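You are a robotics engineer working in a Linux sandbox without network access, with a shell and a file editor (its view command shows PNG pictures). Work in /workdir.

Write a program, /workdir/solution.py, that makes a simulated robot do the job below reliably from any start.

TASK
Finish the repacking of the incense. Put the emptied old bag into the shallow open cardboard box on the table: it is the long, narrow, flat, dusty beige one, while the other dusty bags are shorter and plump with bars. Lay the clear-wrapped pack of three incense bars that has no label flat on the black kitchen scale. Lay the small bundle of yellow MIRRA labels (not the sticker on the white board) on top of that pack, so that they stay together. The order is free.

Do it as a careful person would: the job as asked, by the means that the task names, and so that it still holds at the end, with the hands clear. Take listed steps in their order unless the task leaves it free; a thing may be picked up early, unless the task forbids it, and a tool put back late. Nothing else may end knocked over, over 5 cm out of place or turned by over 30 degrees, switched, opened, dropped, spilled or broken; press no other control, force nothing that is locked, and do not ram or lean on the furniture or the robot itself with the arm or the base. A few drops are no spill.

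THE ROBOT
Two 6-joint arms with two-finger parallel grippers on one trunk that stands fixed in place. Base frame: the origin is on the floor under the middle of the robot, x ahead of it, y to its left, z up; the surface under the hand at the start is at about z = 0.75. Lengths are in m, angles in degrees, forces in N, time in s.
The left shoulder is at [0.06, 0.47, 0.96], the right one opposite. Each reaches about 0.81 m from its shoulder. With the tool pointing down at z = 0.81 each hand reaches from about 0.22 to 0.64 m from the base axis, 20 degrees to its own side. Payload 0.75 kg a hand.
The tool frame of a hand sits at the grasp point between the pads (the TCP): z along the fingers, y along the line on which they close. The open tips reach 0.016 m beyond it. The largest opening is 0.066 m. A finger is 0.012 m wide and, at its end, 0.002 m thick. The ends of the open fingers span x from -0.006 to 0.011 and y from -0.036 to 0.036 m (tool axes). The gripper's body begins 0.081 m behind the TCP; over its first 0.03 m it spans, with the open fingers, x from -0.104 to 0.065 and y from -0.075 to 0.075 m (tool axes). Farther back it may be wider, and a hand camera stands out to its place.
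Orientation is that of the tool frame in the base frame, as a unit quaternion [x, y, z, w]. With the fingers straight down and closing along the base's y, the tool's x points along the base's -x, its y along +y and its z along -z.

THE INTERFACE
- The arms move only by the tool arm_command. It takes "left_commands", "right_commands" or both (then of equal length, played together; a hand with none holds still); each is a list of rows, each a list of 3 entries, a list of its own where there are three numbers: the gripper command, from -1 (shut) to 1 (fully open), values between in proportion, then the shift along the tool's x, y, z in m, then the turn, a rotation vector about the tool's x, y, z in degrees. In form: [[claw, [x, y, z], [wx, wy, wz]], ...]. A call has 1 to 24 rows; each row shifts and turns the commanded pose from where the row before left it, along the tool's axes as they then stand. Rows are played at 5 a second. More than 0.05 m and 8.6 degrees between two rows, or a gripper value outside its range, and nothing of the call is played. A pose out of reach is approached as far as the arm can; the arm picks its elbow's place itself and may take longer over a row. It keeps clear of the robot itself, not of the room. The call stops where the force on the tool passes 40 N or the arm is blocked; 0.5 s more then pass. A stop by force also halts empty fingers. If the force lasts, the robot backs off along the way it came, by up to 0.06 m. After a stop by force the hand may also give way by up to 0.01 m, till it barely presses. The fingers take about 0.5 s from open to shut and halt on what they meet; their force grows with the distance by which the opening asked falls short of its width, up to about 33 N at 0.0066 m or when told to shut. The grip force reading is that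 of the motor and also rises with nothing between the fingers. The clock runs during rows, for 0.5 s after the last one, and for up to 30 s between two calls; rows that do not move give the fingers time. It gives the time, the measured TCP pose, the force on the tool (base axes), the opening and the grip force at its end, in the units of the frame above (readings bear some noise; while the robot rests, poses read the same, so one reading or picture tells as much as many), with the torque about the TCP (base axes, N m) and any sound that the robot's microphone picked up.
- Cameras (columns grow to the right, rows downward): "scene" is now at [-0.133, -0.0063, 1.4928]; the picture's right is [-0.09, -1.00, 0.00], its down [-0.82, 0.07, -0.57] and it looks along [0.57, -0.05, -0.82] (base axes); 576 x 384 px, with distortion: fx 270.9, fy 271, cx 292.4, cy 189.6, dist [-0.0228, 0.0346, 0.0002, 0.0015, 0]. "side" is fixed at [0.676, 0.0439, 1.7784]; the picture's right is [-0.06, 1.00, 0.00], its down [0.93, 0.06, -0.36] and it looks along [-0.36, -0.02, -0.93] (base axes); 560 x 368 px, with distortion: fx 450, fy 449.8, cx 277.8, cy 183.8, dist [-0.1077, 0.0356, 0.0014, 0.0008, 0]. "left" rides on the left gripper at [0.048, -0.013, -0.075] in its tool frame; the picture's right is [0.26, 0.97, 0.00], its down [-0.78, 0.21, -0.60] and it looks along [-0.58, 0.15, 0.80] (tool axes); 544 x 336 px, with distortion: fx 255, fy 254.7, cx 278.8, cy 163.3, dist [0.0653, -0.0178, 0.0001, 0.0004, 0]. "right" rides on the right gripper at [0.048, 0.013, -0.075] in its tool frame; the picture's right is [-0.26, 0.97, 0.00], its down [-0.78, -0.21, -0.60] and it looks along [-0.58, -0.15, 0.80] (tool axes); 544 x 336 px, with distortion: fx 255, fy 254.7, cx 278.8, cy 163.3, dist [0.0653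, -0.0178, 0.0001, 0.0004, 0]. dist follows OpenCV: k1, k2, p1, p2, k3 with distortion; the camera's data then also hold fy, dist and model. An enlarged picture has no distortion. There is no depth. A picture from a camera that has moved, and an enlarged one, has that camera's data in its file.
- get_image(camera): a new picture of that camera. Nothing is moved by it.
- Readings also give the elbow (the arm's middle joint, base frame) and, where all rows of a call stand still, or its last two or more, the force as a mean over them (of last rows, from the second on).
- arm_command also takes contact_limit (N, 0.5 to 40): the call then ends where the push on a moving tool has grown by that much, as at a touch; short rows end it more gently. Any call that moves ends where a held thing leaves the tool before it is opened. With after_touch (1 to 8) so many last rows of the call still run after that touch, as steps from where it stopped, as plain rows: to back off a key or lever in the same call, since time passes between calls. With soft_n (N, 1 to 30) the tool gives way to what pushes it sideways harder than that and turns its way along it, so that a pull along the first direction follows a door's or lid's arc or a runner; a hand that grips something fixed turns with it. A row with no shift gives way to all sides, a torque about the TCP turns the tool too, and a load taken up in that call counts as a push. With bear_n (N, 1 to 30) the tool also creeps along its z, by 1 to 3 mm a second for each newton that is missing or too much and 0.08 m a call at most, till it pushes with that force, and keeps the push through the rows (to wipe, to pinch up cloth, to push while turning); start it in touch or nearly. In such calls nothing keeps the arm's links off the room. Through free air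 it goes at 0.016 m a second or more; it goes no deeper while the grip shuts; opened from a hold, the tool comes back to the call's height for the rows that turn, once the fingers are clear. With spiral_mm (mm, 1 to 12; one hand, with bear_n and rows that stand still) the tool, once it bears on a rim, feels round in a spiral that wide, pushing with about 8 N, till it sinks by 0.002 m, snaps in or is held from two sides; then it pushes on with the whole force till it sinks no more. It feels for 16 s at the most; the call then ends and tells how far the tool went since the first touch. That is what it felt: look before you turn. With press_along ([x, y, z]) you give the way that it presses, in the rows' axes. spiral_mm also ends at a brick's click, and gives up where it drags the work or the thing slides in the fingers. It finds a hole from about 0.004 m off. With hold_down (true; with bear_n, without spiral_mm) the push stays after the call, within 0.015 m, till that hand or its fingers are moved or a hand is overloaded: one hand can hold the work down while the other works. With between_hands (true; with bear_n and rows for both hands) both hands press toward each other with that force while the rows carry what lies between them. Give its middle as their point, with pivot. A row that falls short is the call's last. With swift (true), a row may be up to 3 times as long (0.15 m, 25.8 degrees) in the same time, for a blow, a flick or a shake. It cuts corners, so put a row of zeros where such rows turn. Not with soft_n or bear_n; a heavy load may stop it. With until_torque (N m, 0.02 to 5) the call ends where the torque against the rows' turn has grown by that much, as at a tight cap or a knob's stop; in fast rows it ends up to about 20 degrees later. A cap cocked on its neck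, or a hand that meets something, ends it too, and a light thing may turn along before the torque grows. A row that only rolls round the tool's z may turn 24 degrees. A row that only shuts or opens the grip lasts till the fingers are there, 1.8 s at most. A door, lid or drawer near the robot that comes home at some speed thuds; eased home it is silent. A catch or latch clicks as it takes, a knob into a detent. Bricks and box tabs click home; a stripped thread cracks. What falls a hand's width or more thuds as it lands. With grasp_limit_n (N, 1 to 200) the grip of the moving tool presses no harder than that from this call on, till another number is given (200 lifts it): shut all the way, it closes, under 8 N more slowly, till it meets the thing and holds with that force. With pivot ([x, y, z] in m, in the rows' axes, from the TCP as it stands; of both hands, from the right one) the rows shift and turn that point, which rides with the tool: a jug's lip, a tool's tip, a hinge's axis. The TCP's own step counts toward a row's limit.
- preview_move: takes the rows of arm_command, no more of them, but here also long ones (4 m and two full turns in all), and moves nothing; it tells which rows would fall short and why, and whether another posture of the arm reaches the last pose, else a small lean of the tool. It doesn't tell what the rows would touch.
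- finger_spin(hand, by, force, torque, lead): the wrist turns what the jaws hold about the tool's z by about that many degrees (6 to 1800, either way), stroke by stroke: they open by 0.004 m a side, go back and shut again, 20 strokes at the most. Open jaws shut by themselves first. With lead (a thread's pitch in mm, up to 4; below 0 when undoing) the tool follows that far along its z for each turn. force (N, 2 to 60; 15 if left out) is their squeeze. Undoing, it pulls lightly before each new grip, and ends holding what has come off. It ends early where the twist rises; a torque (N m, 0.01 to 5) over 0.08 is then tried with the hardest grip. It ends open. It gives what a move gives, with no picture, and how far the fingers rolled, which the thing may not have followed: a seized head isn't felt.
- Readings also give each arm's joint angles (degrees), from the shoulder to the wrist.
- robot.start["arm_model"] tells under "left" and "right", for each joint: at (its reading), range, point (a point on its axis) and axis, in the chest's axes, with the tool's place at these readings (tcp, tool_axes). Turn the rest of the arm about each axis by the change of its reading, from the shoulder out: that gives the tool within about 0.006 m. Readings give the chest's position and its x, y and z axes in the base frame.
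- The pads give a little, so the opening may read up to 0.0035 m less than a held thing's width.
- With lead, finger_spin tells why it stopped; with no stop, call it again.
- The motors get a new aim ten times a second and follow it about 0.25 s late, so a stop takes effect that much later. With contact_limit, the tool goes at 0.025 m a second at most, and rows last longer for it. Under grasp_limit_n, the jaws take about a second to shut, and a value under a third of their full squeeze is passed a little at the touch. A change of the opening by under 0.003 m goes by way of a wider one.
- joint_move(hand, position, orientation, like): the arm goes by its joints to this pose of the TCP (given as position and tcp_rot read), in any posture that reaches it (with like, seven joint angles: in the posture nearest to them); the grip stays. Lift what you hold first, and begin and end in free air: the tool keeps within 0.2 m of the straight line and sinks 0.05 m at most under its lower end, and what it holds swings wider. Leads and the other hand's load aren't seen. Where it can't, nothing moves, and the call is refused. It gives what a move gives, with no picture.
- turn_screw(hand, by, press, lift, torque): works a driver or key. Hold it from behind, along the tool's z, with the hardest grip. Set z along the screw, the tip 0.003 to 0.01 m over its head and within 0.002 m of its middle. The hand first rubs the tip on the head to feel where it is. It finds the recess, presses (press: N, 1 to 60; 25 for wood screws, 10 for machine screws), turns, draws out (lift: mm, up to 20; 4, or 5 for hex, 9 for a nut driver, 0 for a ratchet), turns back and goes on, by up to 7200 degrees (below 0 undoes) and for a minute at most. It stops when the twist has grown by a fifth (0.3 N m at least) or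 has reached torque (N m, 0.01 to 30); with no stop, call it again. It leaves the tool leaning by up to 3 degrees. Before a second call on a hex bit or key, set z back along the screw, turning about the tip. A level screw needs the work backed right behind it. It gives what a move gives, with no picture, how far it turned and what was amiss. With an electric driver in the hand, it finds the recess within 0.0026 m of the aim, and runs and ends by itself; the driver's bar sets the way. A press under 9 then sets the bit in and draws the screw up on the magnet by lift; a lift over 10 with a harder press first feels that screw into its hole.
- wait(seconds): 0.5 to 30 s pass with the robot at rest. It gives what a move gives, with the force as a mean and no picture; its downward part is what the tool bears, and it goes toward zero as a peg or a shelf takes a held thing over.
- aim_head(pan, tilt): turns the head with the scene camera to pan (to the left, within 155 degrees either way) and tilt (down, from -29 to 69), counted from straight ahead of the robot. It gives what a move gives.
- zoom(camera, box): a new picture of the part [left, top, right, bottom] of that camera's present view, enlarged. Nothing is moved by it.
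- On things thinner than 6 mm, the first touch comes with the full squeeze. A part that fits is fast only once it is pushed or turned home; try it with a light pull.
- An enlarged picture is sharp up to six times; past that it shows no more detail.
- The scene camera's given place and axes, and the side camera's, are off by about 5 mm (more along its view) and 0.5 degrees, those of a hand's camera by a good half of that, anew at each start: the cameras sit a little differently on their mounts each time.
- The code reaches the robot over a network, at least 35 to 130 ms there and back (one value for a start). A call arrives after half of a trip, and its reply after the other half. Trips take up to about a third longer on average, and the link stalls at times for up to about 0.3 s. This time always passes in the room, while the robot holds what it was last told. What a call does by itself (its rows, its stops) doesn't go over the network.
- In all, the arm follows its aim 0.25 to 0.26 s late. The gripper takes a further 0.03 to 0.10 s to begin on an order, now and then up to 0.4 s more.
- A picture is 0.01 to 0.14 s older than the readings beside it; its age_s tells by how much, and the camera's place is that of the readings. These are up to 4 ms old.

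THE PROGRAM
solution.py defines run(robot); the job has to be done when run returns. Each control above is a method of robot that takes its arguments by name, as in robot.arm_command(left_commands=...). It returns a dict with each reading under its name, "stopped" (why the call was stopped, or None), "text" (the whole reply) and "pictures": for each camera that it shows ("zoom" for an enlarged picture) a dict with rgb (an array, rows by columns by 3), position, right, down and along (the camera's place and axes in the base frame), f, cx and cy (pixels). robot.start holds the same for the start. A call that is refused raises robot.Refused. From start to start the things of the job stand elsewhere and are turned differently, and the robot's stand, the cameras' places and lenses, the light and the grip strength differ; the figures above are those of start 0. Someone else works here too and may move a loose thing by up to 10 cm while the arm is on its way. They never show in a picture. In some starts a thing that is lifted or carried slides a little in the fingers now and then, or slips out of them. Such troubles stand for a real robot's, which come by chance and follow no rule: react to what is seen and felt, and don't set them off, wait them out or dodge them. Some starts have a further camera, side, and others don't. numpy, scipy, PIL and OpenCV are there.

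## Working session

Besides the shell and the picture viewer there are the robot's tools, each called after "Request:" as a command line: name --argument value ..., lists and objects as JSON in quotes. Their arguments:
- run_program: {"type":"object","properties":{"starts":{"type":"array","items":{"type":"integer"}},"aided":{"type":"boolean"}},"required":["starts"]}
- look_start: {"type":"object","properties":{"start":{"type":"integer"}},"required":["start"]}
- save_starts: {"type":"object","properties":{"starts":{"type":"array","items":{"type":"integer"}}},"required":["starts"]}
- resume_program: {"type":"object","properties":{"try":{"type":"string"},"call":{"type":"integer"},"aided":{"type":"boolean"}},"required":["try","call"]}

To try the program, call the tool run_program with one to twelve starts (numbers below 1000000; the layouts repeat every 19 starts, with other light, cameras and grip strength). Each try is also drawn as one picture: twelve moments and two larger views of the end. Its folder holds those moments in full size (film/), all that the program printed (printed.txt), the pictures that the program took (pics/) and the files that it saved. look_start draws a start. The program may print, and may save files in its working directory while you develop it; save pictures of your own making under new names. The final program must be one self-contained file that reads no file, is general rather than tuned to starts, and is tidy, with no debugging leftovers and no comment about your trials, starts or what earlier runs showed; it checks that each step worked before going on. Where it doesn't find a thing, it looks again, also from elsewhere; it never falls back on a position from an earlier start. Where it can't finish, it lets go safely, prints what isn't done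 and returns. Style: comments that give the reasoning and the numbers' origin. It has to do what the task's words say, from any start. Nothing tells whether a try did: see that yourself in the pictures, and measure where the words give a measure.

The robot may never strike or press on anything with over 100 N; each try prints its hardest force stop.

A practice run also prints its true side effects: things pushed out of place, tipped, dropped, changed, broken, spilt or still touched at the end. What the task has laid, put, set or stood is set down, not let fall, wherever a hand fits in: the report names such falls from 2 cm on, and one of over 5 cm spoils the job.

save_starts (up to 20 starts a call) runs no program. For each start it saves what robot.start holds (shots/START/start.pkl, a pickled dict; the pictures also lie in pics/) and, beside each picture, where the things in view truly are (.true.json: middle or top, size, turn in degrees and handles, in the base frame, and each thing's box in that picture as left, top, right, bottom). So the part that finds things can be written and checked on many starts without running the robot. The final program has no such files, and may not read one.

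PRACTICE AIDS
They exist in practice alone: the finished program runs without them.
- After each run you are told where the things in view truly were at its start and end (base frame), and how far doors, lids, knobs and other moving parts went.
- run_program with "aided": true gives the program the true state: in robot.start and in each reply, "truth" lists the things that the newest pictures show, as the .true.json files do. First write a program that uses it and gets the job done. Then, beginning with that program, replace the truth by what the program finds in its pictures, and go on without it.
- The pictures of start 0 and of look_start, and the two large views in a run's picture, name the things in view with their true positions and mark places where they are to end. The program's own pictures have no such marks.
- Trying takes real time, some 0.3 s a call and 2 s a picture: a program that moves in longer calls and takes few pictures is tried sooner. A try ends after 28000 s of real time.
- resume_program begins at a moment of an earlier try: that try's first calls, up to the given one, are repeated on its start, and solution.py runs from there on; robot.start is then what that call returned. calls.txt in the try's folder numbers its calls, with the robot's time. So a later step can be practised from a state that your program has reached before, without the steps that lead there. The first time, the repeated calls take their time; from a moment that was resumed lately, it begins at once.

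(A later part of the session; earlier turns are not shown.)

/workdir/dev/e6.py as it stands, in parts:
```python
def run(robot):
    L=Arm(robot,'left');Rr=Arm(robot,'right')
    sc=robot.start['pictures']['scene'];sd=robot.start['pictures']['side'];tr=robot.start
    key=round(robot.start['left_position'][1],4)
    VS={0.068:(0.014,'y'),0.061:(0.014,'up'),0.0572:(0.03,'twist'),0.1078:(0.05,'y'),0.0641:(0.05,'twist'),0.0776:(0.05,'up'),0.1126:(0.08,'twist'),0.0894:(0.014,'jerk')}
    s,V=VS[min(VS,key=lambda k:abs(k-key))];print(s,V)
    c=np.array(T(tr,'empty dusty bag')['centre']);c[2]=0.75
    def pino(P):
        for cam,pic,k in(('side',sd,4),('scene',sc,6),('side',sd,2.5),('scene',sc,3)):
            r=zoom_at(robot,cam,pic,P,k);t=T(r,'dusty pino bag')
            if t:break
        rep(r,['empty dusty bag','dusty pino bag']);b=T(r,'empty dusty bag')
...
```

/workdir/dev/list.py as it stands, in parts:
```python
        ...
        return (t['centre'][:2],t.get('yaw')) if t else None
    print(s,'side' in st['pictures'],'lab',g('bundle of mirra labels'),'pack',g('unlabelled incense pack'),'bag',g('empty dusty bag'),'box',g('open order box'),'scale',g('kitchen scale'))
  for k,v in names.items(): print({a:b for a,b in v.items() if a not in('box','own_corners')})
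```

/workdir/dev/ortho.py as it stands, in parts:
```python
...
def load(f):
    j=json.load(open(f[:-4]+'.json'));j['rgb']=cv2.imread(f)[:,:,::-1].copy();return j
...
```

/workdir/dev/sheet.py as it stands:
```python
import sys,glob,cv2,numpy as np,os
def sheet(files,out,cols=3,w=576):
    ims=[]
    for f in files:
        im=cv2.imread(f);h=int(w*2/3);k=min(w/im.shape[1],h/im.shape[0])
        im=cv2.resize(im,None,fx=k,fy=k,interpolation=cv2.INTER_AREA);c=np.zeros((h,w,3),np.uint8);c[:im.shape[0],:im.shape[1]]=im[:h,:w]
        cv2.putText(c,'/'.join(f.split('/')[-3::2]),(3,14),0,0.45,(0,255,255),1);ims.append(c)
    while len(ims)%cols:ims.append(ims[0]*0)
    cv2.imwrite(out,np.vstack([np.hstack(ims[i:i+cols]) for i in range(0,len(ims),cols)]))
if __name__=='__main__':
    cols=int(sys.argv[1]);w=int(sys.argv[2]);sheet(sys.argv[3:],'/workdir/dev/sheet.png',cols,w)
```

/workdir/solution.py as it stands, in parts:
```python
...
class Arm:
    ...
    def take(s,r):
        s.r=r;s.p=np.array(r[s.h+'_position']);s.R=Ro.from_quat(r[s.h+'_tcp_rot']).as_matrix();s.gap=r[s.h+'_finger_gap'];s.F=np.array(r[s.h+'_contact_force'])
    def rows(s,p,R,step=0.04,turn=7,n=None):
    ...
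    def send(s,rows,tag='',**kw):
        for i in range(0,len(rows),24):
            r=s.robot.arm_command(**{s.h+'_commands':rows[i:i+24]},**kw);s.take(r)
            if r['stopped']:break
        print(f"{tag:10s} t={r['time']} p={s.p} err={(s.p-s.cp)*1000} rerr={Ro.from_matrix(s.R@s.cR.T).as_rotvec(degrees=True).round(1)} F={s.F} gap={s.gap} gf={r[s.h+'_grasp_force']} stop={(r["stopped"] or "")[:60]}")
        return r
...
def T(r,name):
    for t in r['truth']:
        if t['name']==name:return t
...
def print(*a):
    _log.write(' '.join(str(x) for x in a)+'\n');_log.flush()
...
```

View /workdir/start0/pics/000_scene.png

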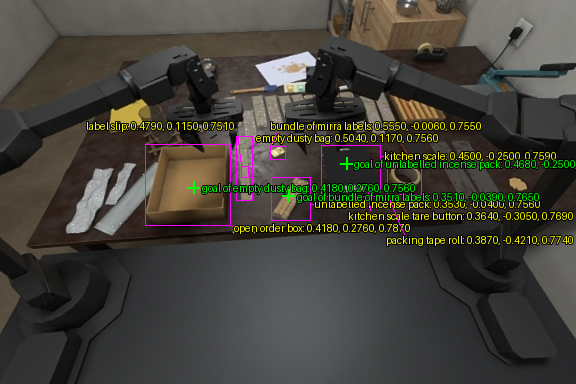

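View /workdir/start0/pics/000_side.png

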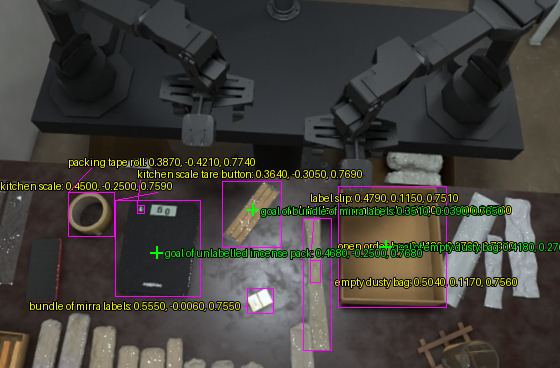

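```bash
cd /workdir; for f in e3 e4 e5; do echo "== $f"; cat dev/$f.py; done; cat runs/008_start24/log.txt | cut -c1-220 | head -70
```

```text
== e3
def run(robot):
    L=Arm(robot,'left');Rr=Arm(robot,'right')
    both(robot,L,Rr,[0.30,0.45,1.08],rot(0),[0.30,-0.45,1.08],rot(0),9)
    sc,tr=survey(robot);sd=robot.start['pictures']['side']
    lab=T(tr,'bundle of mirra labels')['centre']
    V={0.474:1,0.502:2,0.52:3,0.513:4}[lab[0]]
    c=np.array(T(tr,'empty dusty bag')['centre']);c[2]=0.75
    hook=c+[0.116,0.009,0]
    def look(tag):
        print(tag)
        r=zoom_at(robot,'scene',sc,hook,5);rep(r,['empty dusty bag','dusty pino bag'])
        r=zoom_at(robot,'side',sd,hook,3.5);robot.get_image(camera='left')
    if V in(1,3):
        g=c+([0.065,0.003,0] if V==1 else [0.125,0.022,0]);hd=-10 if V==1 else -20
        a=need_tilt('left',g,hd);R=rot(hd,a);print(V,a)
        L.grip=0.7 if V==1 else 0.3
        tcp=g-0.016*R[:,2]
        L.go(tcp+[0,0,0.12],R,step=0.05,turn=8)
        L.go(tcp+[0,0,0.02],step=0.03);look('hover')
        touch(L,tcp[2]-0.03)
        L.jaw(-1,2);look('shut')
        L.go(L.cp+[0,0,0.025],n=1)
        L.go(L.cp+[0,0.035,0.0],n=3);look('side')
        L.go(L.cp+[0,0.02,0.04],n=3);look('up')
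    else:
        g=hook;hd=-25 if V==2 else -10
        a=need_tilt('left',g+[0,-0.03,0],hd);R=rot(hd,a);print(V,a)
        hv=np.array([np.cos(np.radians(hd)),np.sin(np.radians(hd)),0])
        R=Ro.from_rotvec(-hv*(6 if V==2 else 3),degrees=True).as_matrix()@R
        print('y axis',R[:,1])
        L.grip=-1
        tcp=g-0.016*R[:,2]
        L.go(tcp+[0,0,0.12],R,step=0.05,turn=8)
        L.go(tcp+[0,0,0.02],step=0.03);look('hover')
        touch(L,tcp[2]-0.03)
        L.go(L.cp-[0,0,0.010],n=1);look('pin')
        for k in range(2):
            rows=[]
            for i in range(3):
                L.grip+=0.3;rows+=L.rows(L.cp-R[:,1]*0.3*0.033/2,R,n=1)
            L.send(rows,'spread');look('spread')
        L.go(L.cp+[0,0,0.09],n=3)
        L.go([0.35,0.40,1.0],rot(-10,10),step=0.05);look('end')
== e4
def run(robot):
    L=Arm(robot,'left');Rr=Arm(robot,'right')
    both(robot,L,Rr,[0.30,0.45,1.08],rot(0),[0.30,-0.45,1.08],rot(0),9)
    sc,tr=survey(robot);sd=robot.start['pictures']['side']
    lab=T(tr,'bundle of mirra labels')['centre']
    V={(0.626,-0.117):'side',(0.561,-0.073):'fwd',(0.545,-0.071):'jerk',(0.46,0.035):'pinch2',(0.622,-0.085):'pinch2',(0.544,-0.059):'drag2',(0.457,-0.076):'push2',
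       (0.617,0.122):'spread',(0.59,-0.117):'jerkup',(0.584,-0.116):'spread',(0.638,-0.105):'drag2',(0.63,-0.118):'jerkside'}[tuple(lab[:2])]
    print(V)
    c=np.array(T(tr,'empty dusty bag')['centre']);c[2]=0.75
    hook=c+[0.116,0.009,0]
    def look(tag,h='left'):
        print(tag)
        r=zoom_at(robot,'scene',sc,hook-[0.05,0,0],3);rep(r,['empty dusty bag','dusty pino bag'])
        r=zoom_at(robot,'side',sd,hook,2.5);rep(r,['dusty pino bag','open order box']);robot.get_image(camera=h)
    def rad(h,p):
        d=np.array(p)-SH[h];return np.degrees(np.arctan2(d[1],d[0]))
    if V in('side','fwd','jerk','jerkup','jerkside'):
        g=c+([-0.10,-0.011,0] if V=='jerk' else [0.06,0.0,0]);hd=0
        a=need_tilt('left',g,hd);R=rot(hd,a);print(V,a)
        L.grip=0.48
        tcp=tcp_for(g,R)
        L.go(tcp+[0,-0.005,0.11],R,step=0.05,turn=8)
        land(L,tcp);robot.get_image(camera='left')
        L.cp;L.go(L.cp+[0,0,0.008],n=1)
        L.jaw(-1,2);look('shut')
        L.go(L.cp+[0,0,0.03],n=1)
        if V=='side':
            L.go(L.cp+[0,0.022,0.0],n=2);look('side')
            L.go(L.cp+[0,0.0,0.05],n=2);L.go(L.cp+[0,0.05,0.02],n=3);look('up')
        if V=='fwd':
            L.go(L.cp+[0.03,0.01,0.0],rot(hd,a+8),n=3);look('fwd')
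            L.go(L.cp+[0,0.05,0.0],n=3);look('side')
        if V=='jerk':
            L.go(L.cp+[0.03,0,0.0],n=2);look('slack')
            L.go(L.cp+[-0.15,0,0.0],n=1,swift=True);look('jerk')
        if V=='jerkup':
            L.go(L.cp+[0,0.02,0.145],n=1,swift=True);look('jerk')
        if V=='jerkside':
            L.go(L.cp+[-0.145,-0.01,0.02],n=1,swift=True);look('jerk')
    elif V=='spread':
        g=hook+[0.018,0.006,0];hd=0
        a=need_tilt('left',g+[0,-0.03,0],hd,0.592);R=rot(hd,a);print(V,a)
        R=Ro.from_rotvec([-5,0,0],degrees=True).as_matrix()@R
        L.grip=-1
        tcp=tcp_for(g,R)
        L.go(tcp+[0,0,0.11],R,step=0.05,turn=8)
        land(L,tcp,0.012);look('pin')
        for k in range(2):
            rows=[]
            for i in range(3):
                L.grip+=0.3;rows+=L.rows(L.cp-R[:,1]*0.3*0.033/2,R,n=1)
            L.send(rows,'spread');look('spread')
        L.go(L.cp+[0,0,0.11],n=3)
        L.go([0.35,0.40,1.0],rot(-10,10),step=0.05);look('end')
    else:
        gl=c+([0.135,-0.028,0.013] if V!='push2' else [0.08,-0.036,0.0]);gr=c+[-0.115,-0.009,0]
        hl=rad('left',gl);hr=rad('right',gr)
        al=need_tilt('left',gl+([0.045,0,0] if V=='push2' else 0),hl,0.592);ar=need_tilt('right',gr,hr);print(hl,al,hr,ar)
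        Rl=rot(hl,al);RR=rot(hr,ar);pl=tcp_for(gl,Rl);pr=tcp_for(gr,RR)
        L.grip=-1;Rr.grip=0.2 if V=='pinch2' else -1
        both(robot,L,Rr,pl+[0,0,0.11],Rl,pr+[0,0,0.11],RR,14);look('hover','right')
        land(L,pl,0.008 if V!='push2' else 0.002);land(Rr,pr,0.01);look('pinned');robot.get_image(camera='right')
        if V=='push2':
            L.go(L.cp+[0.058,0.006,0.008],n=5);look('pushed')
            L.go(L.cp+[-0.02,0,0.12],n=3)
            Rr.go(Rr.cp+[-0.04,0,0],n=3);look('pull','right')
        else:
            if V=='pinch2':
                Rr.jaw(-1,2);Rr.go(Rr.cp+[0,0,0.04],n=1);look('pinched','right')
            Rr.go(Rr.cp+[-0.04,-0.005,0],n=4);look('pull','right')
            Rr.go(Rr.cp+[-0.04,-0.005,0],n=4);look('pull','right')
            L.go(L.cp+[0,0,0.12],n=3)
            Rr.go(Rr.cp+[-0.03,0,0],n=3);look('pull','right')
== e5
def rad(h,p):
    d=np.array(p)-SH[h];return np.degrees(np.arctan2(d[1],d[0]))
def pinch(A,p,g=-1,**kw):
    rows=A.rows(p+[0,0,0.012],A.cR,step=0.05)+A.rows(p-[0,0,0.013],A.cR,n=2)+A.rows(A.cp,A.cR,n=1)+A.rows(p+[0,0,0.004],A.cR,n=1)
    A.send(rows,'land');print('   nominal z',p[2].round(4),'got',A.p[2])
    A.jaw(g,1,**kw)
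def run(robot):
    L=Arm(robot,'left');Rr=Arm(robot,'right')
    sc=robot.start['pictures']['scene'];sd=robot.start['pictures']['side'];tr=robot.start
    lab=T(tr,'bundle of mirra labels')['centre']
    V={(0.626,-0.117):'Ax',(0.561,-0.073):'Aup',(0.545,-0.071):'P1',(0.622,-0.085):'P2',(0.544,-0.059):'P3',(0.457,-0.076):'S8',
       (0.59,-0.117):'S4',(0.626,-0.227):'S14',(0.619,-0.182):'Afwd'}[tuple(lab[:2])]
    print(V)
    c=np.array(T(tr,'empty dusty bag')['centre']);c[2]=0.75
    hook=c+[0.10,-0.01,0]
    def look(tag,h='left'):
        print(tag)
        r=zoom_at(robot,'scene',sc,hook-[0.05,0,0],3);rep(r,['empty dusty bag','dusty pino bag'])
        r=zoom_at(robot,'side',sd,hook,2.5);rep(r,['dusty pino bag','open order box']);robot.get_image(camera=h)
    gr=c+[-0.128,-0.012,0];hr=40
    ar=need_tilt('right',gr,hr,0.59);RR=rot(hr,ar);pr=tcp_for(gr,RR);print('right',ar)
    L.grip=-1;Rr.grip=0.75
    both(robot,L,Rr,[0.50,0.27,0.97],rot(-30,20),pr+[0,0,0.06],RR,9)
    pinch(Rr,pr);look('pinched','right')
    if V[0]=='A':
        Rr.go(Rr.cp+[0,0,0.035],n=1)
        Rr.go(Rr.cp+[-0.14,-0.01,0],n=4)
        r=zoom_at(robot,'side',sd,hook-[0.05,0,0],2.5);rep(r);t=T(r,'dusty pino bag')
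        cs=np.array(t['corners']);o=np.argsort(cs[:,0]);ne=cs[o[:2]].mean(0);fe=cs[o[2:]].mean(0);d=(fe-ne)/np.linalg.norm(fe-ne)
        gl=ne+0.085*d;gl[2]=0.75;hl=np.degrees(np.arctan2(d[1],d[0]))-15
        al=need_tilt('left',gl,hl,0.594);Rl=rot(hl,al);pl=tcp_for(gl,Rl);print('left',gl,hl,al)
        L.grip=1;L.go(pl+[0,0,0.08],Rl,step=0.05,turn=8);pinch(L,pl);look('held')
        D={'Ax':[[-0.02,0,0]]*4,'Aup':[[0.03,0.03,0.07],[-0.01,0.02,0.03],[-0.01,0.02,0.03],[-0.01,0.02,0.03]],'Afwd':[[0.04,0.01,0.0],[0.04,0.01,0.0],[-0.06,0.03,0.0],[-0.06,0.03,0]]}[V]
    else:
        D=[[-0.025,0,0]]*5
        if V[0]=='S':
            gl=c+[0.072,0.005,0];hl=-20;L.grip=0.6
        else:
            gl=c+{'P1':[0.135,-0.028,0.013],'P2':[0.088,-0.028,0],'P3':[0.112,-0.036,0.0]}[V];hl=rad('left',gl);L.grip=0.2 if V=='P3' else -1
        al=need_tilt('left',gl,hl,0.592);Rl=rot(hl,al);pl=tcp_for(gl,Rl);print('left',gl,hl,al)
        L.go(pl+[0,0,0.09],Rl,step=0.05,turn=8)
        if V=='P1':land(L,pl,0.022)
        elif V=='P2':land(L,pl,0.012)
        elif V=='P3':pinch(L,pl)
        else:pinch(L,pl,int(V[1:])/33-1)
        look('held')
        Rr.go(Rr.cp+[0,0,0.03],n=1)
    for d in D:
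        Rr.go(Rr.cp+d,step=0.015,tag='pull');L.take(Rr.r);print('    L',L.p,L.F,L.gap);look('pull')
Ax
right 7
land       t=4.1 p=[0.3795 0.0563 0.7679] err=[ 3.0929  0.9584 -3.3213] rerr=[ 0.2 -0.2 -0. ] F=[-3.  -5.4  1.1] gap=0.0579 gf=0.0 stop=
   nominal z 0.7672 got 0.7679
jaw        t=5.5 p=[0.3789 0.0568 0.7727] err=[2.4929 1.4584 1.4787] rerr=[-0.  -0.2  0.1] F=[-17.3 -29.7   2.4] gap=0.0013 gf=32.9 stop=
pinched
     empty dusty bag [0.499, 0.064, 0.758] [[0.647, 0.056, 0.752], [0.643, 0.101, 0.754], [0.363, 0.047, 0.752], [0.37, 0.026, 0.765]] 0.774
     dusty pino bag [0.698, 0.048, 0.757] [[0.804, 0.037, 0.751], [0.795, 0.093, 0.752], [0.591, 0.051, 0.756], [0.6, 0.013, 0.756]] 0.768
     dusty pino bag [0.698, 0.048, 0.757] [[0.804, 0.037, 0.751], [0.795, 0.093, 0.752], [0.591, 0.051, 0.756], [0.6, 0.013, 0.756]] 0.768
     open order box [0.418, 0.226, 0.787] -89.0 None
go         t=6.6 p=[0.3746 0.0495 0.7773] err=[ -1.8071  -5.8416 -28.9213] rerr=[-2.4  1.1 -0. ] F=[-1.3 -1.1 -8.8] gap=0.0013 gf=33.0 stop=
go         t=8.0 p=[0.2386 0.0427 0.7878] err=[  2.1929  -2.6416 -18.4213] rerr=[-2.1  0.5  0.1] F=[ 7.7 24.  -6.6] gap=0.0013 gf=33.1 stop=
     empty dusty bag [0.361, 0.049, 0.765] [[0.508, 0.043, 0.751], [0.504, 0.088, 0.753], [0.225, 0.03, 0.766], [0.226, 0.012, 0.782]] 0.79
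     label slip [0.367, 0.051, 0.758] 1.0 0.761
     dusty pino bag [0.561, 0.036, 0.757] [[0.667, 0.027, 0.752], [0.657, 0.083, 0.752], [0.454, 0.037, 0.756], [0.463, -0.001, 0.756]] 0.767
     open order box [0.418, 0.226, 0.787] -89.0 None
left [0.5421 0.0332 0.75  ] -4.6951535312339665 20
go         t=9.9 p=[0.538  0.0356 0.8504] err=[-1.0007  2.1419  1.6027] rerr=[-0.2  0.8 -0.4] F=[-20.8  22.1  -1.3] gap=0.0652 gf=0.1 stop=
land       t=11.7 p=[0.54   0.033  0.7704] err=[ 0.9993 -0.4581 -2.3973] rerr=[-0.6  0.2  0.1] F=[ 11.7 -11.   -0.9] gap=0.0653 gf=0.5 stop=
   nominal z 0.7688 got 0.7704
jaw        t=13.4 p=[0.5371 0.033  0.7702] err=[-1.9007 -0.4581 -2.5973] rerr=[0.  0.4 0.2] F=[ 14.3 -15.6   2.7] gap=0.0288 gf=32.4 stop=
held
     empty dusty bag [0.362, 0.052, 0.771] [[0.507, 0.048, 0.751], [0.506, 0.086, 0.768], [0.225, 0.03, 0.768], [0.226, 0.011, 0.783]] 0.79
     dusty pino bag [0.559, 0.037, 0.759] [[0.657, 0.012, 0.763], [0.654, 0.063, 0.75], [0.454, 0.051, 0.754], [0.468, 0.016, 0.751]] 0.777
     dusty pino bag [0.559, 0.038, 0.759] [[0.658, 0.013, 0.763], [0.654, 0.063, 0.75], [0.455, 0.052, 0.755], [0.467, 0.017, 0.752]] 0.777
     open order box [0.418, 0.226, 0.787] -89.0 None
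pull       t=14.7 p=[0.2299 0.0397 0.7883] err=[ 13.4929  -5.6416 -17.9213] rerr=[-2.  -0.3 -0.7] F=[12.5 23.5 -6.5] gap=0.0013 gf=33.3 stop=
    L [0.5366 0.0325 0.7702] [ 12.3 -12.6   5.7] 0.0288
pull
     empty dusty bag [0.356, 0.049, 0.768] [[0.505, 0.048, 0.751], [0.499, 0.084, 0.756], [0.217, 0.027, 0.764], [0.218, 0.009, 0.783]] 0.789
     dusty pino bag [0.557, 0.038, 0.759] [[0.657, 0.016, 0.755], [0.647, 0.065, 0.75], [0.457, 0.053, 0.759], [0.468, 0.024, 0.756]] 0.776
     dusty pino bag [0.557, 0.037, 0.759] [[0.657, 0.017, 0.761], [0.646, 0.066, 0.75], [0.457, 0.053, 0.759], [0.468, 0.023, 0.756]] 0.776
     open order box [0.418, 0.226, 0.787] -89.0 None
pull       t=16.3 p=[0.2292 0.0356 0.7876] err=[ 32.7929  -9.7416 -18.6213] rerr=[-2.3 -0.9 -1.3] F=[ 0.9 -5.  -0.4] gap=0.0013 gf=33.0 stop=stopped in row 2 (right hand): the force on the tool passed 
    L [0.536  0.0333 0.7701] [-4.6  3.1  3.9] 0.0293
pull
     empty dusty bag [0.355, 0.047, 0.766] [[0.503, 0.05, 0.751], [0.499, 0.08, 0.757], [0.218, 0.023, 0.763], [0.218, 0.006, 0.783]] 0.789
     dusty pino bag [0.556, 0.037, 0.759] [[0.652, 0.041, 0.768], [0.457, 0.054, 0.758], [0.457, 0.037, 0.76], [0.655, 0.016, 0.759]] 0.777
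     dusty pino bag [0.556, 0.037, 0.759] [[0.653, 0.042, 0.771], [0.457, 0.054, 0.758], [0.457, 0.037, 0.76], [0.656, 0.017, 0.759]] 0.777
     open order box [0.418, 0.226, 0.787] -89.0 None
pull       t=17.6 p=[0.2288 0.0328 0.7843] err=[ 52.3929 -12.5416 -21.9213] rerr=[-2.5 -1.1 -1.9] F=[14.9 20.8 -3.2] gap=0.0013 gf=32.8 stop=
    L [0.537  0.0351 0.7704] [-1.7  3.5  2.3] 0.0293
pull
     empty dusty bag [0.355, 0.045, 0.764] [[0.504, 0.052, 0.751], [0.498, 0.081, 0.757], [0.217, 0.02, 0.759], [0.218, 0.003, 0.78]] 0.785
     dusty pino bag [0.556, 0.038, 0.758] [[0.65, 0.048, 0.761], [0.457, 0.055, 0.758], [0.457, 0.038, 0.76], [0.656, 0.018, 0.757]] 0.775
     dusty pino bag [0.556, 0.038, 0.758] [[0.65, 0.049, 0.761], [0.457, 0.055, 0.758], [0.457, 0.038, 0.76], [0.656, 0.018, 0.758]] 0.775
     open order box [0.418, 0.226, 0.787] -89.0 None
pull       t=18.6 p=[0.2274 0.0326 0.7836] err=[ 70.9929 -12.7416 -22.6213] rerr=[-2.6 -1.1 -2. ] F=[12.1 14.7 -2.9] gap=0.0013 gf=32.8 stop=
    L [0.536  0.0345 0.7704] [-3.3 -3.2  6.2] 0.0294
pull
     empty dusty bag [0.354, 0.045, 0.764] [[0.503, 0.051, 0.752], [0.496, 0.08, 0.757], [0.216, 0.02, 0.759], [0.218, 0.002, 0.779]] 0.785
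     dusty pino bag [0.555, 0.037, 0.759] [[0.649, 0.048, 0.761], [0.456, 0.054, 0.758], [0.457, 0.038, 0.761], [0.655, 0.018, 0.759]] 0.775
     dusty pino bag [0.555, 0.037, 0.759] [[0.649, 0.048, 0.761], [0.456, 0.054, 0.758], [0.457, 0.038, 0.76], [0.655, 0.017, 0.759]] 0.775
     open order box [0.418, 0.226, 0.787] -89.0 None
```

View /workdir/runs/008_start24/film.png

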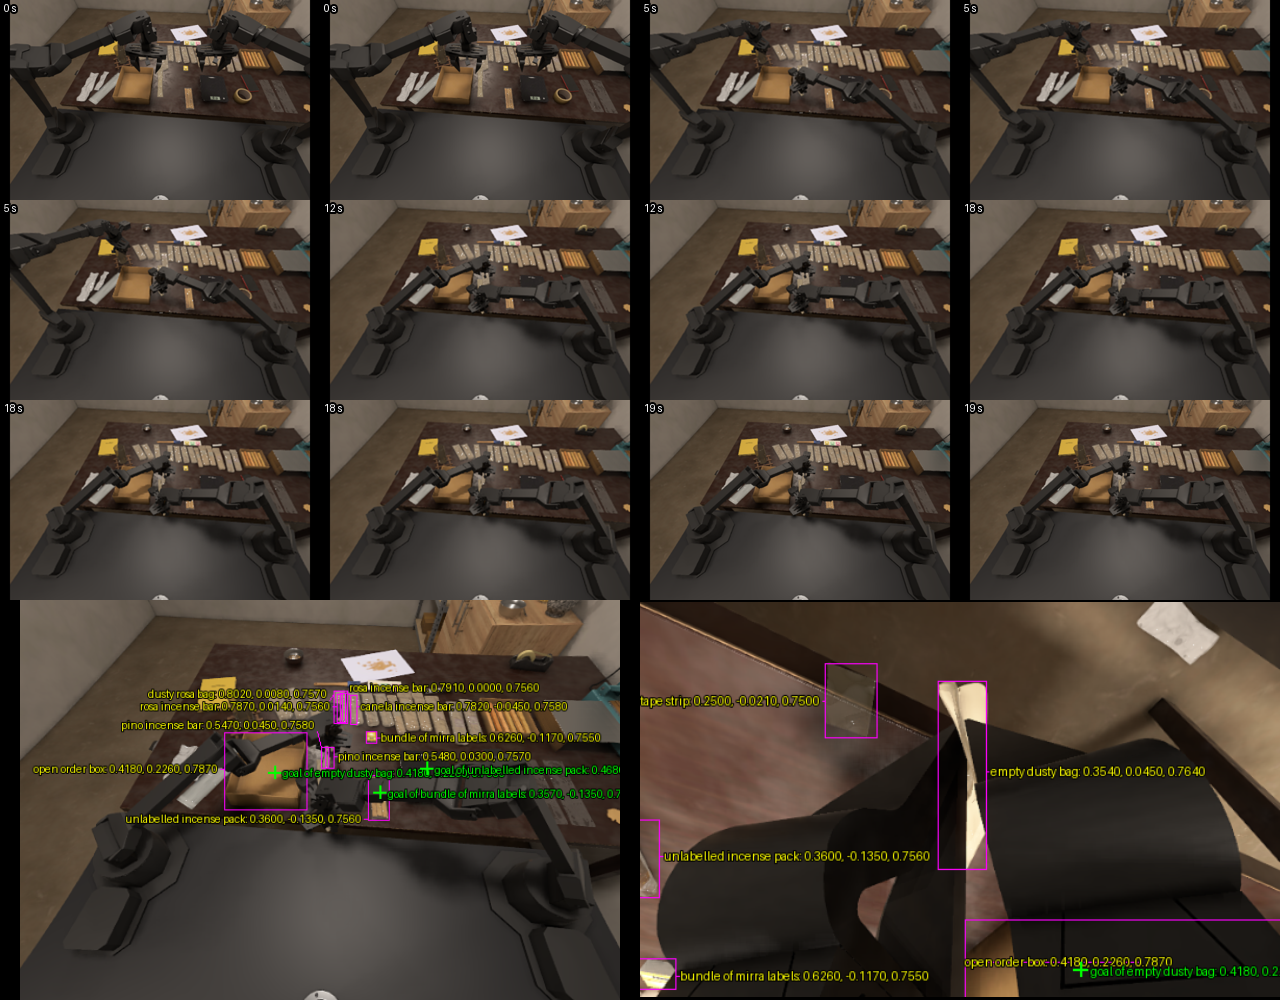

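```bash
cd /workdir; python3 dev/sheet.py 2 640 shots/100/pics/000_right.png shots/101/pics/000_right.png shots/100/pics/000_left.png shots/103/pics/000_left.png; cat shots/100/pics/000_right.json; cat shots/100/pics/000_scene.json; cat runs/010_start43/calls.txt | head -30 | cut -c1-200
```

```text
{"position": [0.3147, -0.1962, 1.1017], "right": [0.2555, 0.9668, -0.0081], "down": [0.7802, -0.2012, 0.5923], "along": [0.5709, -0.1576, -0.8057], "f": 255.0, "cx": 278.8, "cy": 163.3, "fy": 254.7, "dist": [0.0653, -0.0178, 0.0001, 0.0004, 0], "model": "radial", "age_s": 0.015}{"position": [-0.1383, 0.0004, 1.4868], "right": [0.0055, -1.0, 0.0], "down": [-0.8636, -0.0047, -0.5042], "along": [0.5042, 0.0028, -0.8636], "f": 277.2, "cx": 292.4, "cy": 189.6, "fy": 277.3, "dist": [-0.0228, 0.0346, 0.0002, 0.0015, 0], "model": "radial", "age_s": 0.041}1 2.0 s arm_command
2 3.8 s arm_command
3 5.1 s arm_command
4 6.9 s arm_command
5 8.1 s arm_command
6 10.2 s arm_command
7 10.3 s zoom
8 12.4 s arm_command
9 13.8 s arm_command
10 14.7 s arm_command
11 16.2 s arm_command
12 19.6 s arm_command
13 20.5 s arm_command
14 21.6 s arm_command
15 21.7 s zoom
```

View /workdir/dev/sheet.png

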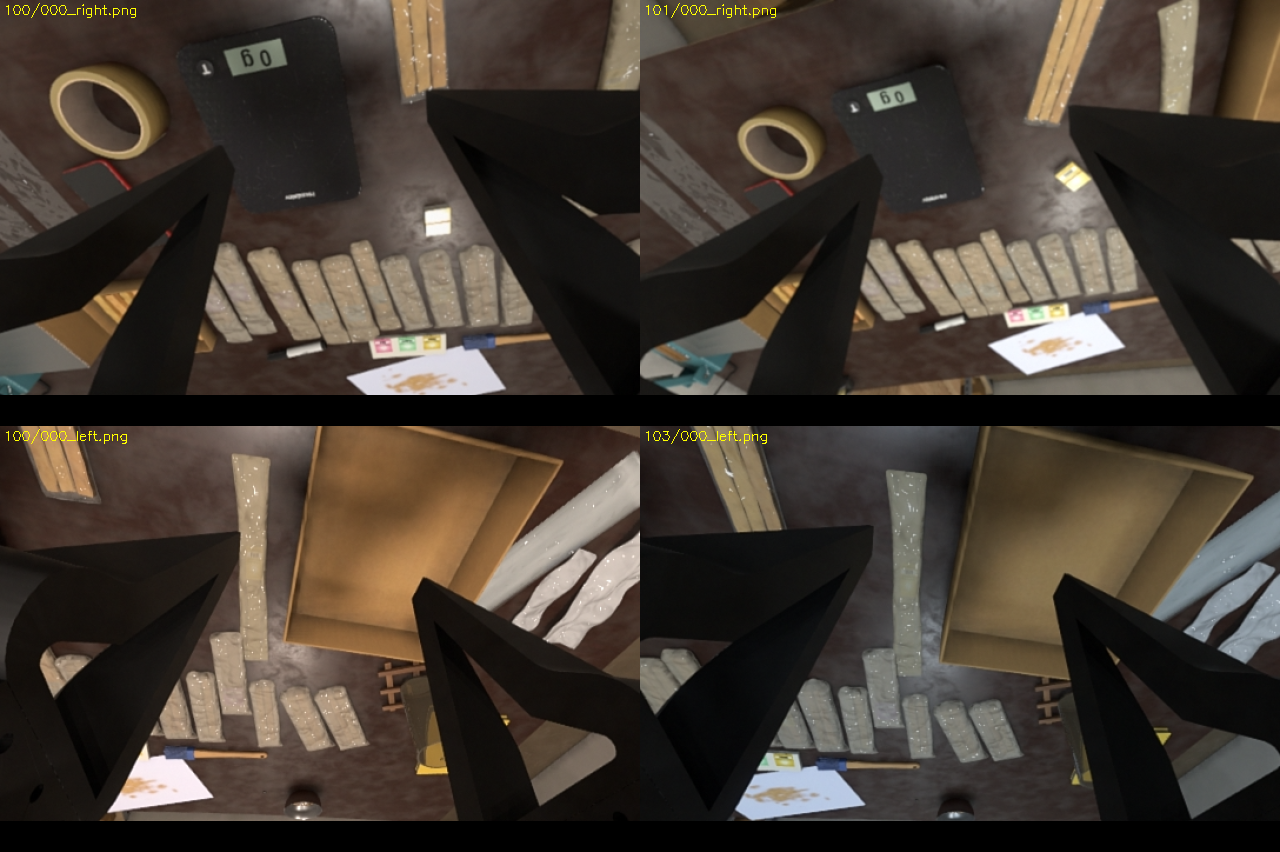

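```bash
cd /workdir; cat > dev/m1.py <<'EOF'
import pickle
from collections import namedtuple
import cv2
import numpy as np
from scipy.spatial.transform import Rotation

TABLE = 0.75
UP = np.array([0.0, 0.0, 1.0])
Size = namedtuple("Size", "length width height")
Spot = namedtuple("Spot", "xy angle")
PACK = Size(0.166, 0.049, 0.012)
LABELS = Size(0.048, 0.034, 0.011)
SCALE = Size(0.22, 0.17, 0.018)
BOX = Size(0.26, 0.22, 0.07)
BAG = Size(0.30, 0.042, 0.005)

class Trouble(Exception):
    pass

def unit(angle):
    return np.array([np.cos(np.radians(angle)), np.sin(np.radians(angle))])
def bearing(vector):
    return np.degrees(np.arctan2(vector[1], vector[0]))
def wrap(angle, period=360.0):
    return (angle + period / 2) % period - period / 2
def tool_axes(heading, tilt):
    y = np.append(unit(heading + 90), 0.0)
    z = np.append(np.sin(np.radians(tilt)) * unit(heading), -np.cos(np.radians(tilt)))
    return np.column_stack([np.cross(y, z), y, z])
def tcp_at(xy, z, heading, tilt):
    axes = tool_axes(heading, tilt)
    return np.append(xy, z + 0.0085 * abs(axes[2, 0])) - 0.016 * axes[:, 2] - 0.0025 * axes[:, 0]

class Hand:
    def __init__(self, robot, side):
        self.robot, self.side = robot, side
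        self.sign = 1 if side == "left" else -1
        self.shoulder = np.array([0.06, 0.47 * self.sign, 0.96])
        self.claw, self.rows = 1.0, []
        self.read(robot.start)
        self.rebase()
    def read(self, reply):
        self.place = np.array(reply[self.side + "_position"])
        self.axes = Rotation.from_quat(reply[self.side + "_tcp_rot"]).as_matrix()
        self.gap = reply[self.side + "_finger_gap"]
    def rebase(self):
        self.aim, self.aim_axes = self.place.copy(), self.axes.copy()
        self.heading = bearing(self.axes[:2, 1]) - 90
        self.heading = wrap(self.heading + 45 * self.sign) - 45 * self.sign
        self.tilt = np.degrees(np.arctan2(self.axes[:2, 2] @ unit(self.heading), -self.axes[2, 2]))
    def least_tilt(self, xy, z, heading):
        for tilt in range(0, 70):
            wrist = tcp_at(xy, z, heading, tilt) - 0.2 * tool_axes(heading, tilt)[:, 2]
            if np.linalg.norm(wrist - self.shoulder) < 0.584:
                return tilt
        return 90
    def to(self, place, heading=None, tilt=None, step=0.048, rows=1):
        heading = self.heading if heading is None else heading
        tilt = self.tilt if tilt is None else tilt
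        slack = np.degrees(Rotation.from_matrix(self.aim_axes.T @ tool_axes(self.heading, self.tilt)).magnitude())
        swing = np.hypot(heading - self.heading, tilt - self.tilt)
        count = int(np.ceil(max(rows, np.linalg.norm(place - self.aim) / step, swing / max(8.4 - slack, 1.0))))
        for pose in np.linspace([*self.aim, self.heading, self.tilt], [*place, heading, tilt], count + 1)[1:]:
            axes = tool_axes(*pose[3:])
            turn = Rotation.from_matrix(self.aim_axes.T @ axes).as_rotvec(degrees=True)
            turn *= min(1.0, 8.5 / max(np.linalg.norm(turn), 1e-9))
            self.rows.append([self.claw, (self.aim_axes.T @ (pose[:3] - self.aim)).tolist(), turn.tolist()])
            self.aim, self.aim_axes = pose[:3], self.aim_axes @ Rotation.from_rotvec(turn, degrees=True).as_matrix()
        self.heading, self.tilt = heading, tilt
    def tips_to(self, xy, z, heading=None, tilt=None, **pace):
        heading = self.heading if heading is None else heading
        tilt = self.tilt if tilt is None else tilt
        self.to(tcp_at(xy, z, heading, tilt), heading, tilt, **pace)
    def set_gap(self, gap):
        self.claw = float(np.clip(gap / 0.033 - 1, -1, 1))
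    def stay(self, rows=1):
        self.rows += [[self.claw, [0, 0, 0], [0, 0, 0]]] * rows

def play(*hands):
    count = max(len(hand.rows) for hand in hands)
    for hand in hands:
        hand.stay(count - len(hand.rows))
    queues = {hand.side + "_commands": hand.rows for hand in hands}
    for hand in hands:
        hand.rows = []
    for first in range(0, count, 24):
        reply = hands[0].robot.arm_command(**{name: rows[first:first + 24] for name, rows in queues.items()})
        for hand in hands:
            hand.read(reply)
            note(hand, reply)
        if reply["stopped"]:
            for hand in hands:
                hand.rebase()
            raise Trouble(reply["stopped"])

def park(*hands):
    for hand in hands:
        if hand.aim[2] < TABLE + 0.16:
            hand.to(np.append(hand.aim[:2], TABLE + 0.16))
        hand.set_gap(0.066)
        hand.to(np.array([0.30, 0.45 * hand.sign, 1.08]), 0.0, 0.0)
    play(*hands)

def choose_grasp(hand, spot, size):
    radial = bearing(spot.xy - hand.shoulder[:2])
    options = []
    for quarter in range(4):
        across = size.length if quarter % 2 else size.width
        heading = radial + wrap(spot.angle + 90 * quarter - radial)
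        if across < 0.055 and abs(heading - radial) < 100:
            tilt = hand.least_tilt(spot.xy, TABLE + 0.06, heading)
            options.append((tilt + 0.05 * abs(heading - radial) + 10 * (quarter % 2), heading, tilt, across))
    return min(options)[1:]

def land(hand, xy):
    floor = tcp_at(xy, TABLE, hand.heading, hand.tilt)
    hand.to(floor + 0.012 * UP)
    hand.to(floor - 0.013 * UP, rows=2)
    hand.stay()
    hand.to(floor + 0.002 * UP)
    play(hand)
    log('   landed', round((hand.place[2] - floor[2]) * 1000, 1))
    return hand.place[2] - floor[2]

def pick(hand, spot, size, name):
    heading, tilt, across = choose_grasp(hand, spot, size)
    log('pick', name, hand.side, spot, heading, tilt, across)
    hand.set_gap(0.066)
    for height in (0.085, 0.028):
        back = -np.tan(np.radians(tilt)) * height * unit(heading)
        if hand.aim[2] > TABLE + 0.2:
            hand.tips_to(spot.xy + back, TABLE + 0.13, heading, tilt)
        hand.tips_to(spot.xy + back, TABLE + height, heading, tilt)
        play(hand)
        spot = sight(hand, spot, size, TABLE, name)
        heading += wrap(spot.angle - heading, 90)
    hand.set_gap(across + 0.024)
    hand.tips_to(spot.xy, TABLE + 0.022, heading, tilt)
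    rest = land(hand, spot.xy)
    snap(hand, 'landed ' + name)
    hand.set_gap(0)
    hand.stay()
    hand.tips_to(spot.xy, TABLE + 0.055, rows=2)
    play(hand)
    snap(hand, 'lifted ' + name)
    if abs(hand.gap - across) > 0.006:
        raise Trouble("no hold")
    return rest

def put(hand, xy, heading, level, rest, name):
    width = hand.gap
    hand.tips_to(xy, level + 0.034, heading)
    play(hand)
    snap(hand, 'carried ' + name)
    goal = tcp_at(xy, level + rest, hand.heading, hand.tilt)
    hand.to(goal - 0.009 * UP, step=0.015)
    play(hand)
    for _ in range(3):
        above = hand.place[2] - goal[2]
        log('   above', round(above * 1000, 1))
        if above < 0.002:
            break
        hand.to(hand.aim - 0.005 * UP)
        play(hand)
        if above - (hand.place[2] - goal[2]) < 0.001:
            break
    hand.set_gap(width + 0.016)
    hand.to(goal)
    hand.stay()
    hand.to(goal + 0.045 * UP, rows=2)
    hand.set_gap(0.066)
    hand.tips_to(xy - 0.03 * unit(heading), level + 0.11)
    play(hand)
    snap(hand, 'put ' + name)

def stow_bag(hand, bag, box, V):
    along = unit(bag.angle)
    grip = bag.xy - 0.085 * along
    heading = bag.angle
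    tilt = hand.least_tilt(grip, TABLE + 0.1, heading)
    log('bag', grip, heading, tilt, V)
    hand.set_gap(0.066)
    hand.tips_to(grip, TABLE + 0.16, heading, tilt)
    hand.tips_to(grip, TABLE + 0.11)
    play(hand)
    snap(hand, 'hover bag')
    hand.set_gap(0.052)
    hand.tips_to(grip, TABLE + 0.035)
    play(hand)
    snap(hand, 'low bag')
    land(hand, grip)
    hand.set_gap(0)
    hand.stay()
    hand.tips_to(grip + 0.005 * along, TABLE + 0.05, rows=2)
    play(hand)
    snap(hand, 'lifted bag')
    if hand.gap < 0.0008:
        raise Trouble('no bag')
    joint = grip + 0.185 * along
    corners = [box.xy + a * 0.123 * unit(box.angle) + b * 0.103 * unit(box.angle + 90) for a in (-1, 1) for b in (-1, 1)]
    corner = min(corners, key=lambda c: np.linalg.norm(c - joint))
    inward = (box.xy - corner) / np.linalg.norm(box.xy - corner)
    back = bearing(-inward)
    H, u3, u5 = V
    way = [(grip + 0.07 * along, 0.93, heading - 15), (joint + 0.02 * inward, H, back), (corner + u3 * inward, H, back),
           (corner + 0.12 * inward, 0.95, back), (corner + (u5 - 0.02) * inward, 0.84, back), (corner + u5 * inward, 0.765, back)]
    for k, (xy, z, h) in enumerate(way):
        hand.tips_to(xy, z, h, hand.least_tilt(xy, z, h), step=0.035)
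        if k in (1, 2, 3, 5):
            play(hand)
            watch(hand.robot, 'W%d' % k, corner)
            snap(hand, 'W%d bag' % k)
    hand.set_gap(0.05)
    hand.stay(2)
    hand.to(hand.aim + 0.06 * UP, rows=2)
    hand.set_gap(0.066)
    hand.tips_to(box.xy - 0.03 * unit(back), TABLE + 0.2)
    play(hand)
    snap(hand, 'put bag')
    watch(hand.robot, 'end', corner)

# ---- dev stub
np.set_printoptions(precision=4, suppress=True, linewidth=200)
_log = open('log.txt', 'w'); REC = []; TRUTH = {}; SC = {}
def log(*a):
    _log.write(' '.join(str(x) for x in a) + '\n'); _log.flush()
def note(hand, r):
    log(f"{hand.side[0]} t={r['time']} p={hand.place} err={((hand.place-hand.aim)*1000).round(1)} h={hand.heading:.0f} a={hand.tilt:.0f} F={r[hand.side+'_contact_force']} gap={hand.gap} {(r['stopped'] or '')[:150]}")
def keep(tag, r, cam, hand=None):
    for t in r.get('truth', []): TRUTH[t['name']] = t
    REC.append(dict(tag=tag, pic=r['pictures'][cam], truth=r.get('truth'), all=dict(TRUTH), hand=hand and dict(side=hand.side, place=hand.place, axes=hand.axes, gap=hand.gap, heading=hand.heading, tilt=hand.tilt)))
    return r['pictures'][cam]
def snap(hand, tag):
    return keep(tag, hand.robot.get_image(camera=hand.side), hand.side, hand)
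NAMES = dict(pack='unlabelled incense pack', labels='bundle of mirra labels')
def true_spot(n):
    t = TRUTH[NAMES.get(n, n)]; return Spot(np.array(t['centre'][:2]), t['yaw'] + 90)
def sight(hand, spot, size, level, name):
    snap(hand, 'sight ' + name); s = true_spot(name)
    if np.linalg.norm(s.xy - spot.xy) > 0.005: log('MOVED', spot, s)
    return s
def zoom_at(robot, cam, P, f, tag):
    pic = SC[cam]; d = np.array(P) - pic['position']; z = d @ pic['along']
    u, v = pic['cx'] + pic['f'] * (d @ pic['right']) / z, pic['cy'] + pic['f'] * (d @ pic['down']) / z
    H, W = pic['rgb'].shape[:2]; w = W * pic['f'] / f / 2; h = H * pic['f'] / f / 2
    u = np.clip(u, w, W - w); v = np.clip(v, h, H - h)
    r = robot.zoom(camera=cam, box=[int(u - w), int(v - h), int(u + w), int(v + h)]); keep(tag, r, 'zoom'); return r
def watch(robot, tag, corner):
    r = zoom_at(robot, 'side' if 'side' in SC else 'scene', [*corner, 0.8], 1100, 'watch ' + tag)
    for t in r['truth']:
        if t['name'] in ('empty dusty bag', 'dusty pino bag', 'open order box', 'pino incense bar'): log('    ', tag, t['name'], t['centre'], t.get('corners', t.get('yaw')), t.get('top_z'))
def survey(robot, tag):
    for y in (0.35, 0, -0.35): zoom_at(robot, 'scene', [0.48, y, 0.75], 800, tag)
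def run(robot):
    try: job(robot)
    except Trouble as e: log('TROUBLE', e); print('TROUBLE', e)
    finally: pickle.dump(REC, open('rec.pkl', 'wb'))
def job(robot):
    keys = [.1161,.1394,.136,.1481,.0988,.1429,.0925,.2292,.1016,.112,.1881,.1187,.0587,.0912,.2092,.0798,.1353,.1015,.0851,.0848]
    k = int(np.argmin(abs(np.array(keys) - robot.start['left_position'][1])))
    V = [(1.01,.10,.20),(1.04,.10,.20),(0.98,.13,.20),(1.01,.14,.21),(1.04,.07,.18),(1.01,.10,.22)][k % 6]
    for t in robot.start['truth']: TRUTH[t['name']] = t
    left, right = Hand(robot, 'left'), Hand(robot, 'right')
    park(left, right)
    r = robot.aim_head(pan=0, tilt=50); log('head', r['time'], list(r.get('pictures', {})))
    SC['scene'] = keep('scene', robot.get_image(camera='scene'), 'scene')
    if 'side' in robot.start['pictures']: SC['side'] = robot.start['pictures']['side']
    survey(robot, 'survey')
    pan = np.array(TRUTH['kitchen scale']['centre'][:2]) + [0.018, 0]
    box = true_spot('open order box'); pack0 = true_spot('pack')
    cs = np.array(TRUTH['empty dusty bag']['corners'])[:, :2]; o = np.argsort(cs[:, 0]); n, f = cs[o[:2]].mean(0), cs[o[2:]].mean(0)
    bag = Spot((n + f) / 2, bearing(f - n))
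    try:
        rest = pick(right, pack0, PACK, 'pack')
        put(right, pan, 45, TABLE + 0.018, rest, 'pack')
        lab = true_spot('labels')
        if choose_grasp(right, lab, LABELS)[1] > 44:
            park(right)
            rest = pick(left, lab, LABELS, 'labels')
            put(left, pack0.xy, left.heading, TABLE, rest, 'labels')
            park(left)
            lab = true_spot('labels')
        rest = pick(right, lab, LABELS, 'labels')
        put(right, true_spot('pack').xy, 45, TABLE + 0.030, rest, 'labels')
    except Trouble as e:
        log('TROUBLE', e); print('TROUBLE', e)
    park(left, right)
    stow_bag(left, bag, box, V)
    park(left)
    survey(robot, 'final')
EOF
cp dev/m1.py solution.py; python3 - <<'EOF'
import sys,pickle,numpy as np,json,glob,os
os.makedirs('/tmp/t',exist_ok=True);os.chdir('/tmp/t')
sys.path.insert(0,'/workdir');sys.path.insert(0,'/workdir/dev')
import solution as S
from scipy.spatial.transform import Rotation as Ro
class Fake:
    def __init__(s,n):
        s.start=pickle.load(open(f'/workdir/shots/{n}/start.pkl','rb'));T={}
        for f in glob.glob(f'/workdir/shots/{n}/pics/*.true.json'):
            for it in json.load(open(f))['things']:T[it['name']]=it
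        s.start['truth']=list(T.values());s.r=dict(s.start);s.r['stopped']=None;s.r['pictures']=dict(s.start['pictures'],zoom=s.start['pictures']['scene']);s.t=0
    def arm_command(s,**kw):
        for h in('left','right'):
            rows=kw.get(h+'_commands')
            if not rows:continue
            assert len(rows)<=24
            p=np.array(s.r[h+'_position']);R=Ro.from_quat(s.r[h+'_tcp_rot'])
            for g,d,w in rows:
                assert np.linalg.norm(d)<=0.05 and np.linalg.norm(w)<=8.6,(d,w)
                p=p+R.apply(d);R=R*Ro.from_rotvec(w,degrees=True)
            s.r[h+'_position']=p;s.r[h+'_tcp_rot']=R.as_quat();s.r[h+'_finger_gap']=max(0.0435,(g+1)*0.033);n=len(rows)
        s.t+=n*.2+.65;s.r['time']=round(s.t,1);return s.r
    def aim_head(s,**k):return s.r
    get_image=zoom=aim_head
for n in range(100,112):
    f=Fake(n);S.run(f);print(n,f.t)
os.system('grep -E "pick|bag \[" log.txt | cut -c1-200')
EOF
```

```text
TROUBLE no hold
100 41.349999999999994
TROUBLE no hold
101 42.15
TROUBLE no hold
102 41.15
103 44.9<stdin>:27: SyntaxWarning: invalid escape sequence '\['
Traceback (most recent call last):
  File "<stdin>", line 26, in <module>
  File "/workdir/solution.py", line 255, in run
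    try: job(robot)
         ~~~^^^^^^^
  File "/workdir/solution.py", line 279, in job
    rest = pick(left, lab, LABELS, 'labels')
  File "/workdir/solution.py", line 132, in pick
    hand.tips_to(spot.xy + back, TABLE + 0.13, heading, tilt)
    ~~~~~~~~~~~~^^^^^^^^^^^^^^^^^^^^^^^^^^^^^^^^^^^^^^^^^^^^^
  File "/workdir/solution.py", line 73, in tips_to
    self.to(tcp_at(xy, z, heading, tilt), heading, tilt, **pace)
    ~~~~~~~^^^^^^^^^^^^^^^^^^^^^^^^^^^^^^^^^^^^^^^^^^^^^^^^^^^^^
  File "/workdir/solution.py", line 63, in to
    for pose in np.linspace([*self.aim, self.heading, self.tilt], [*place, heading, tilt], count + 1)[1:]:
                ~~~~~~~~~~~^^^^^^^^^^^^^^^^^^^^^^^^^^^^^^^^^^^^^^^^^^^^^^^^^^^^^^^^^^^^^^^^^^^^^^^^^^
numpy._core._exceptions._ArrayMemoryError: Unable to allocate 205. PiB for an array with shape (28919903021283456,) and data type float64
```

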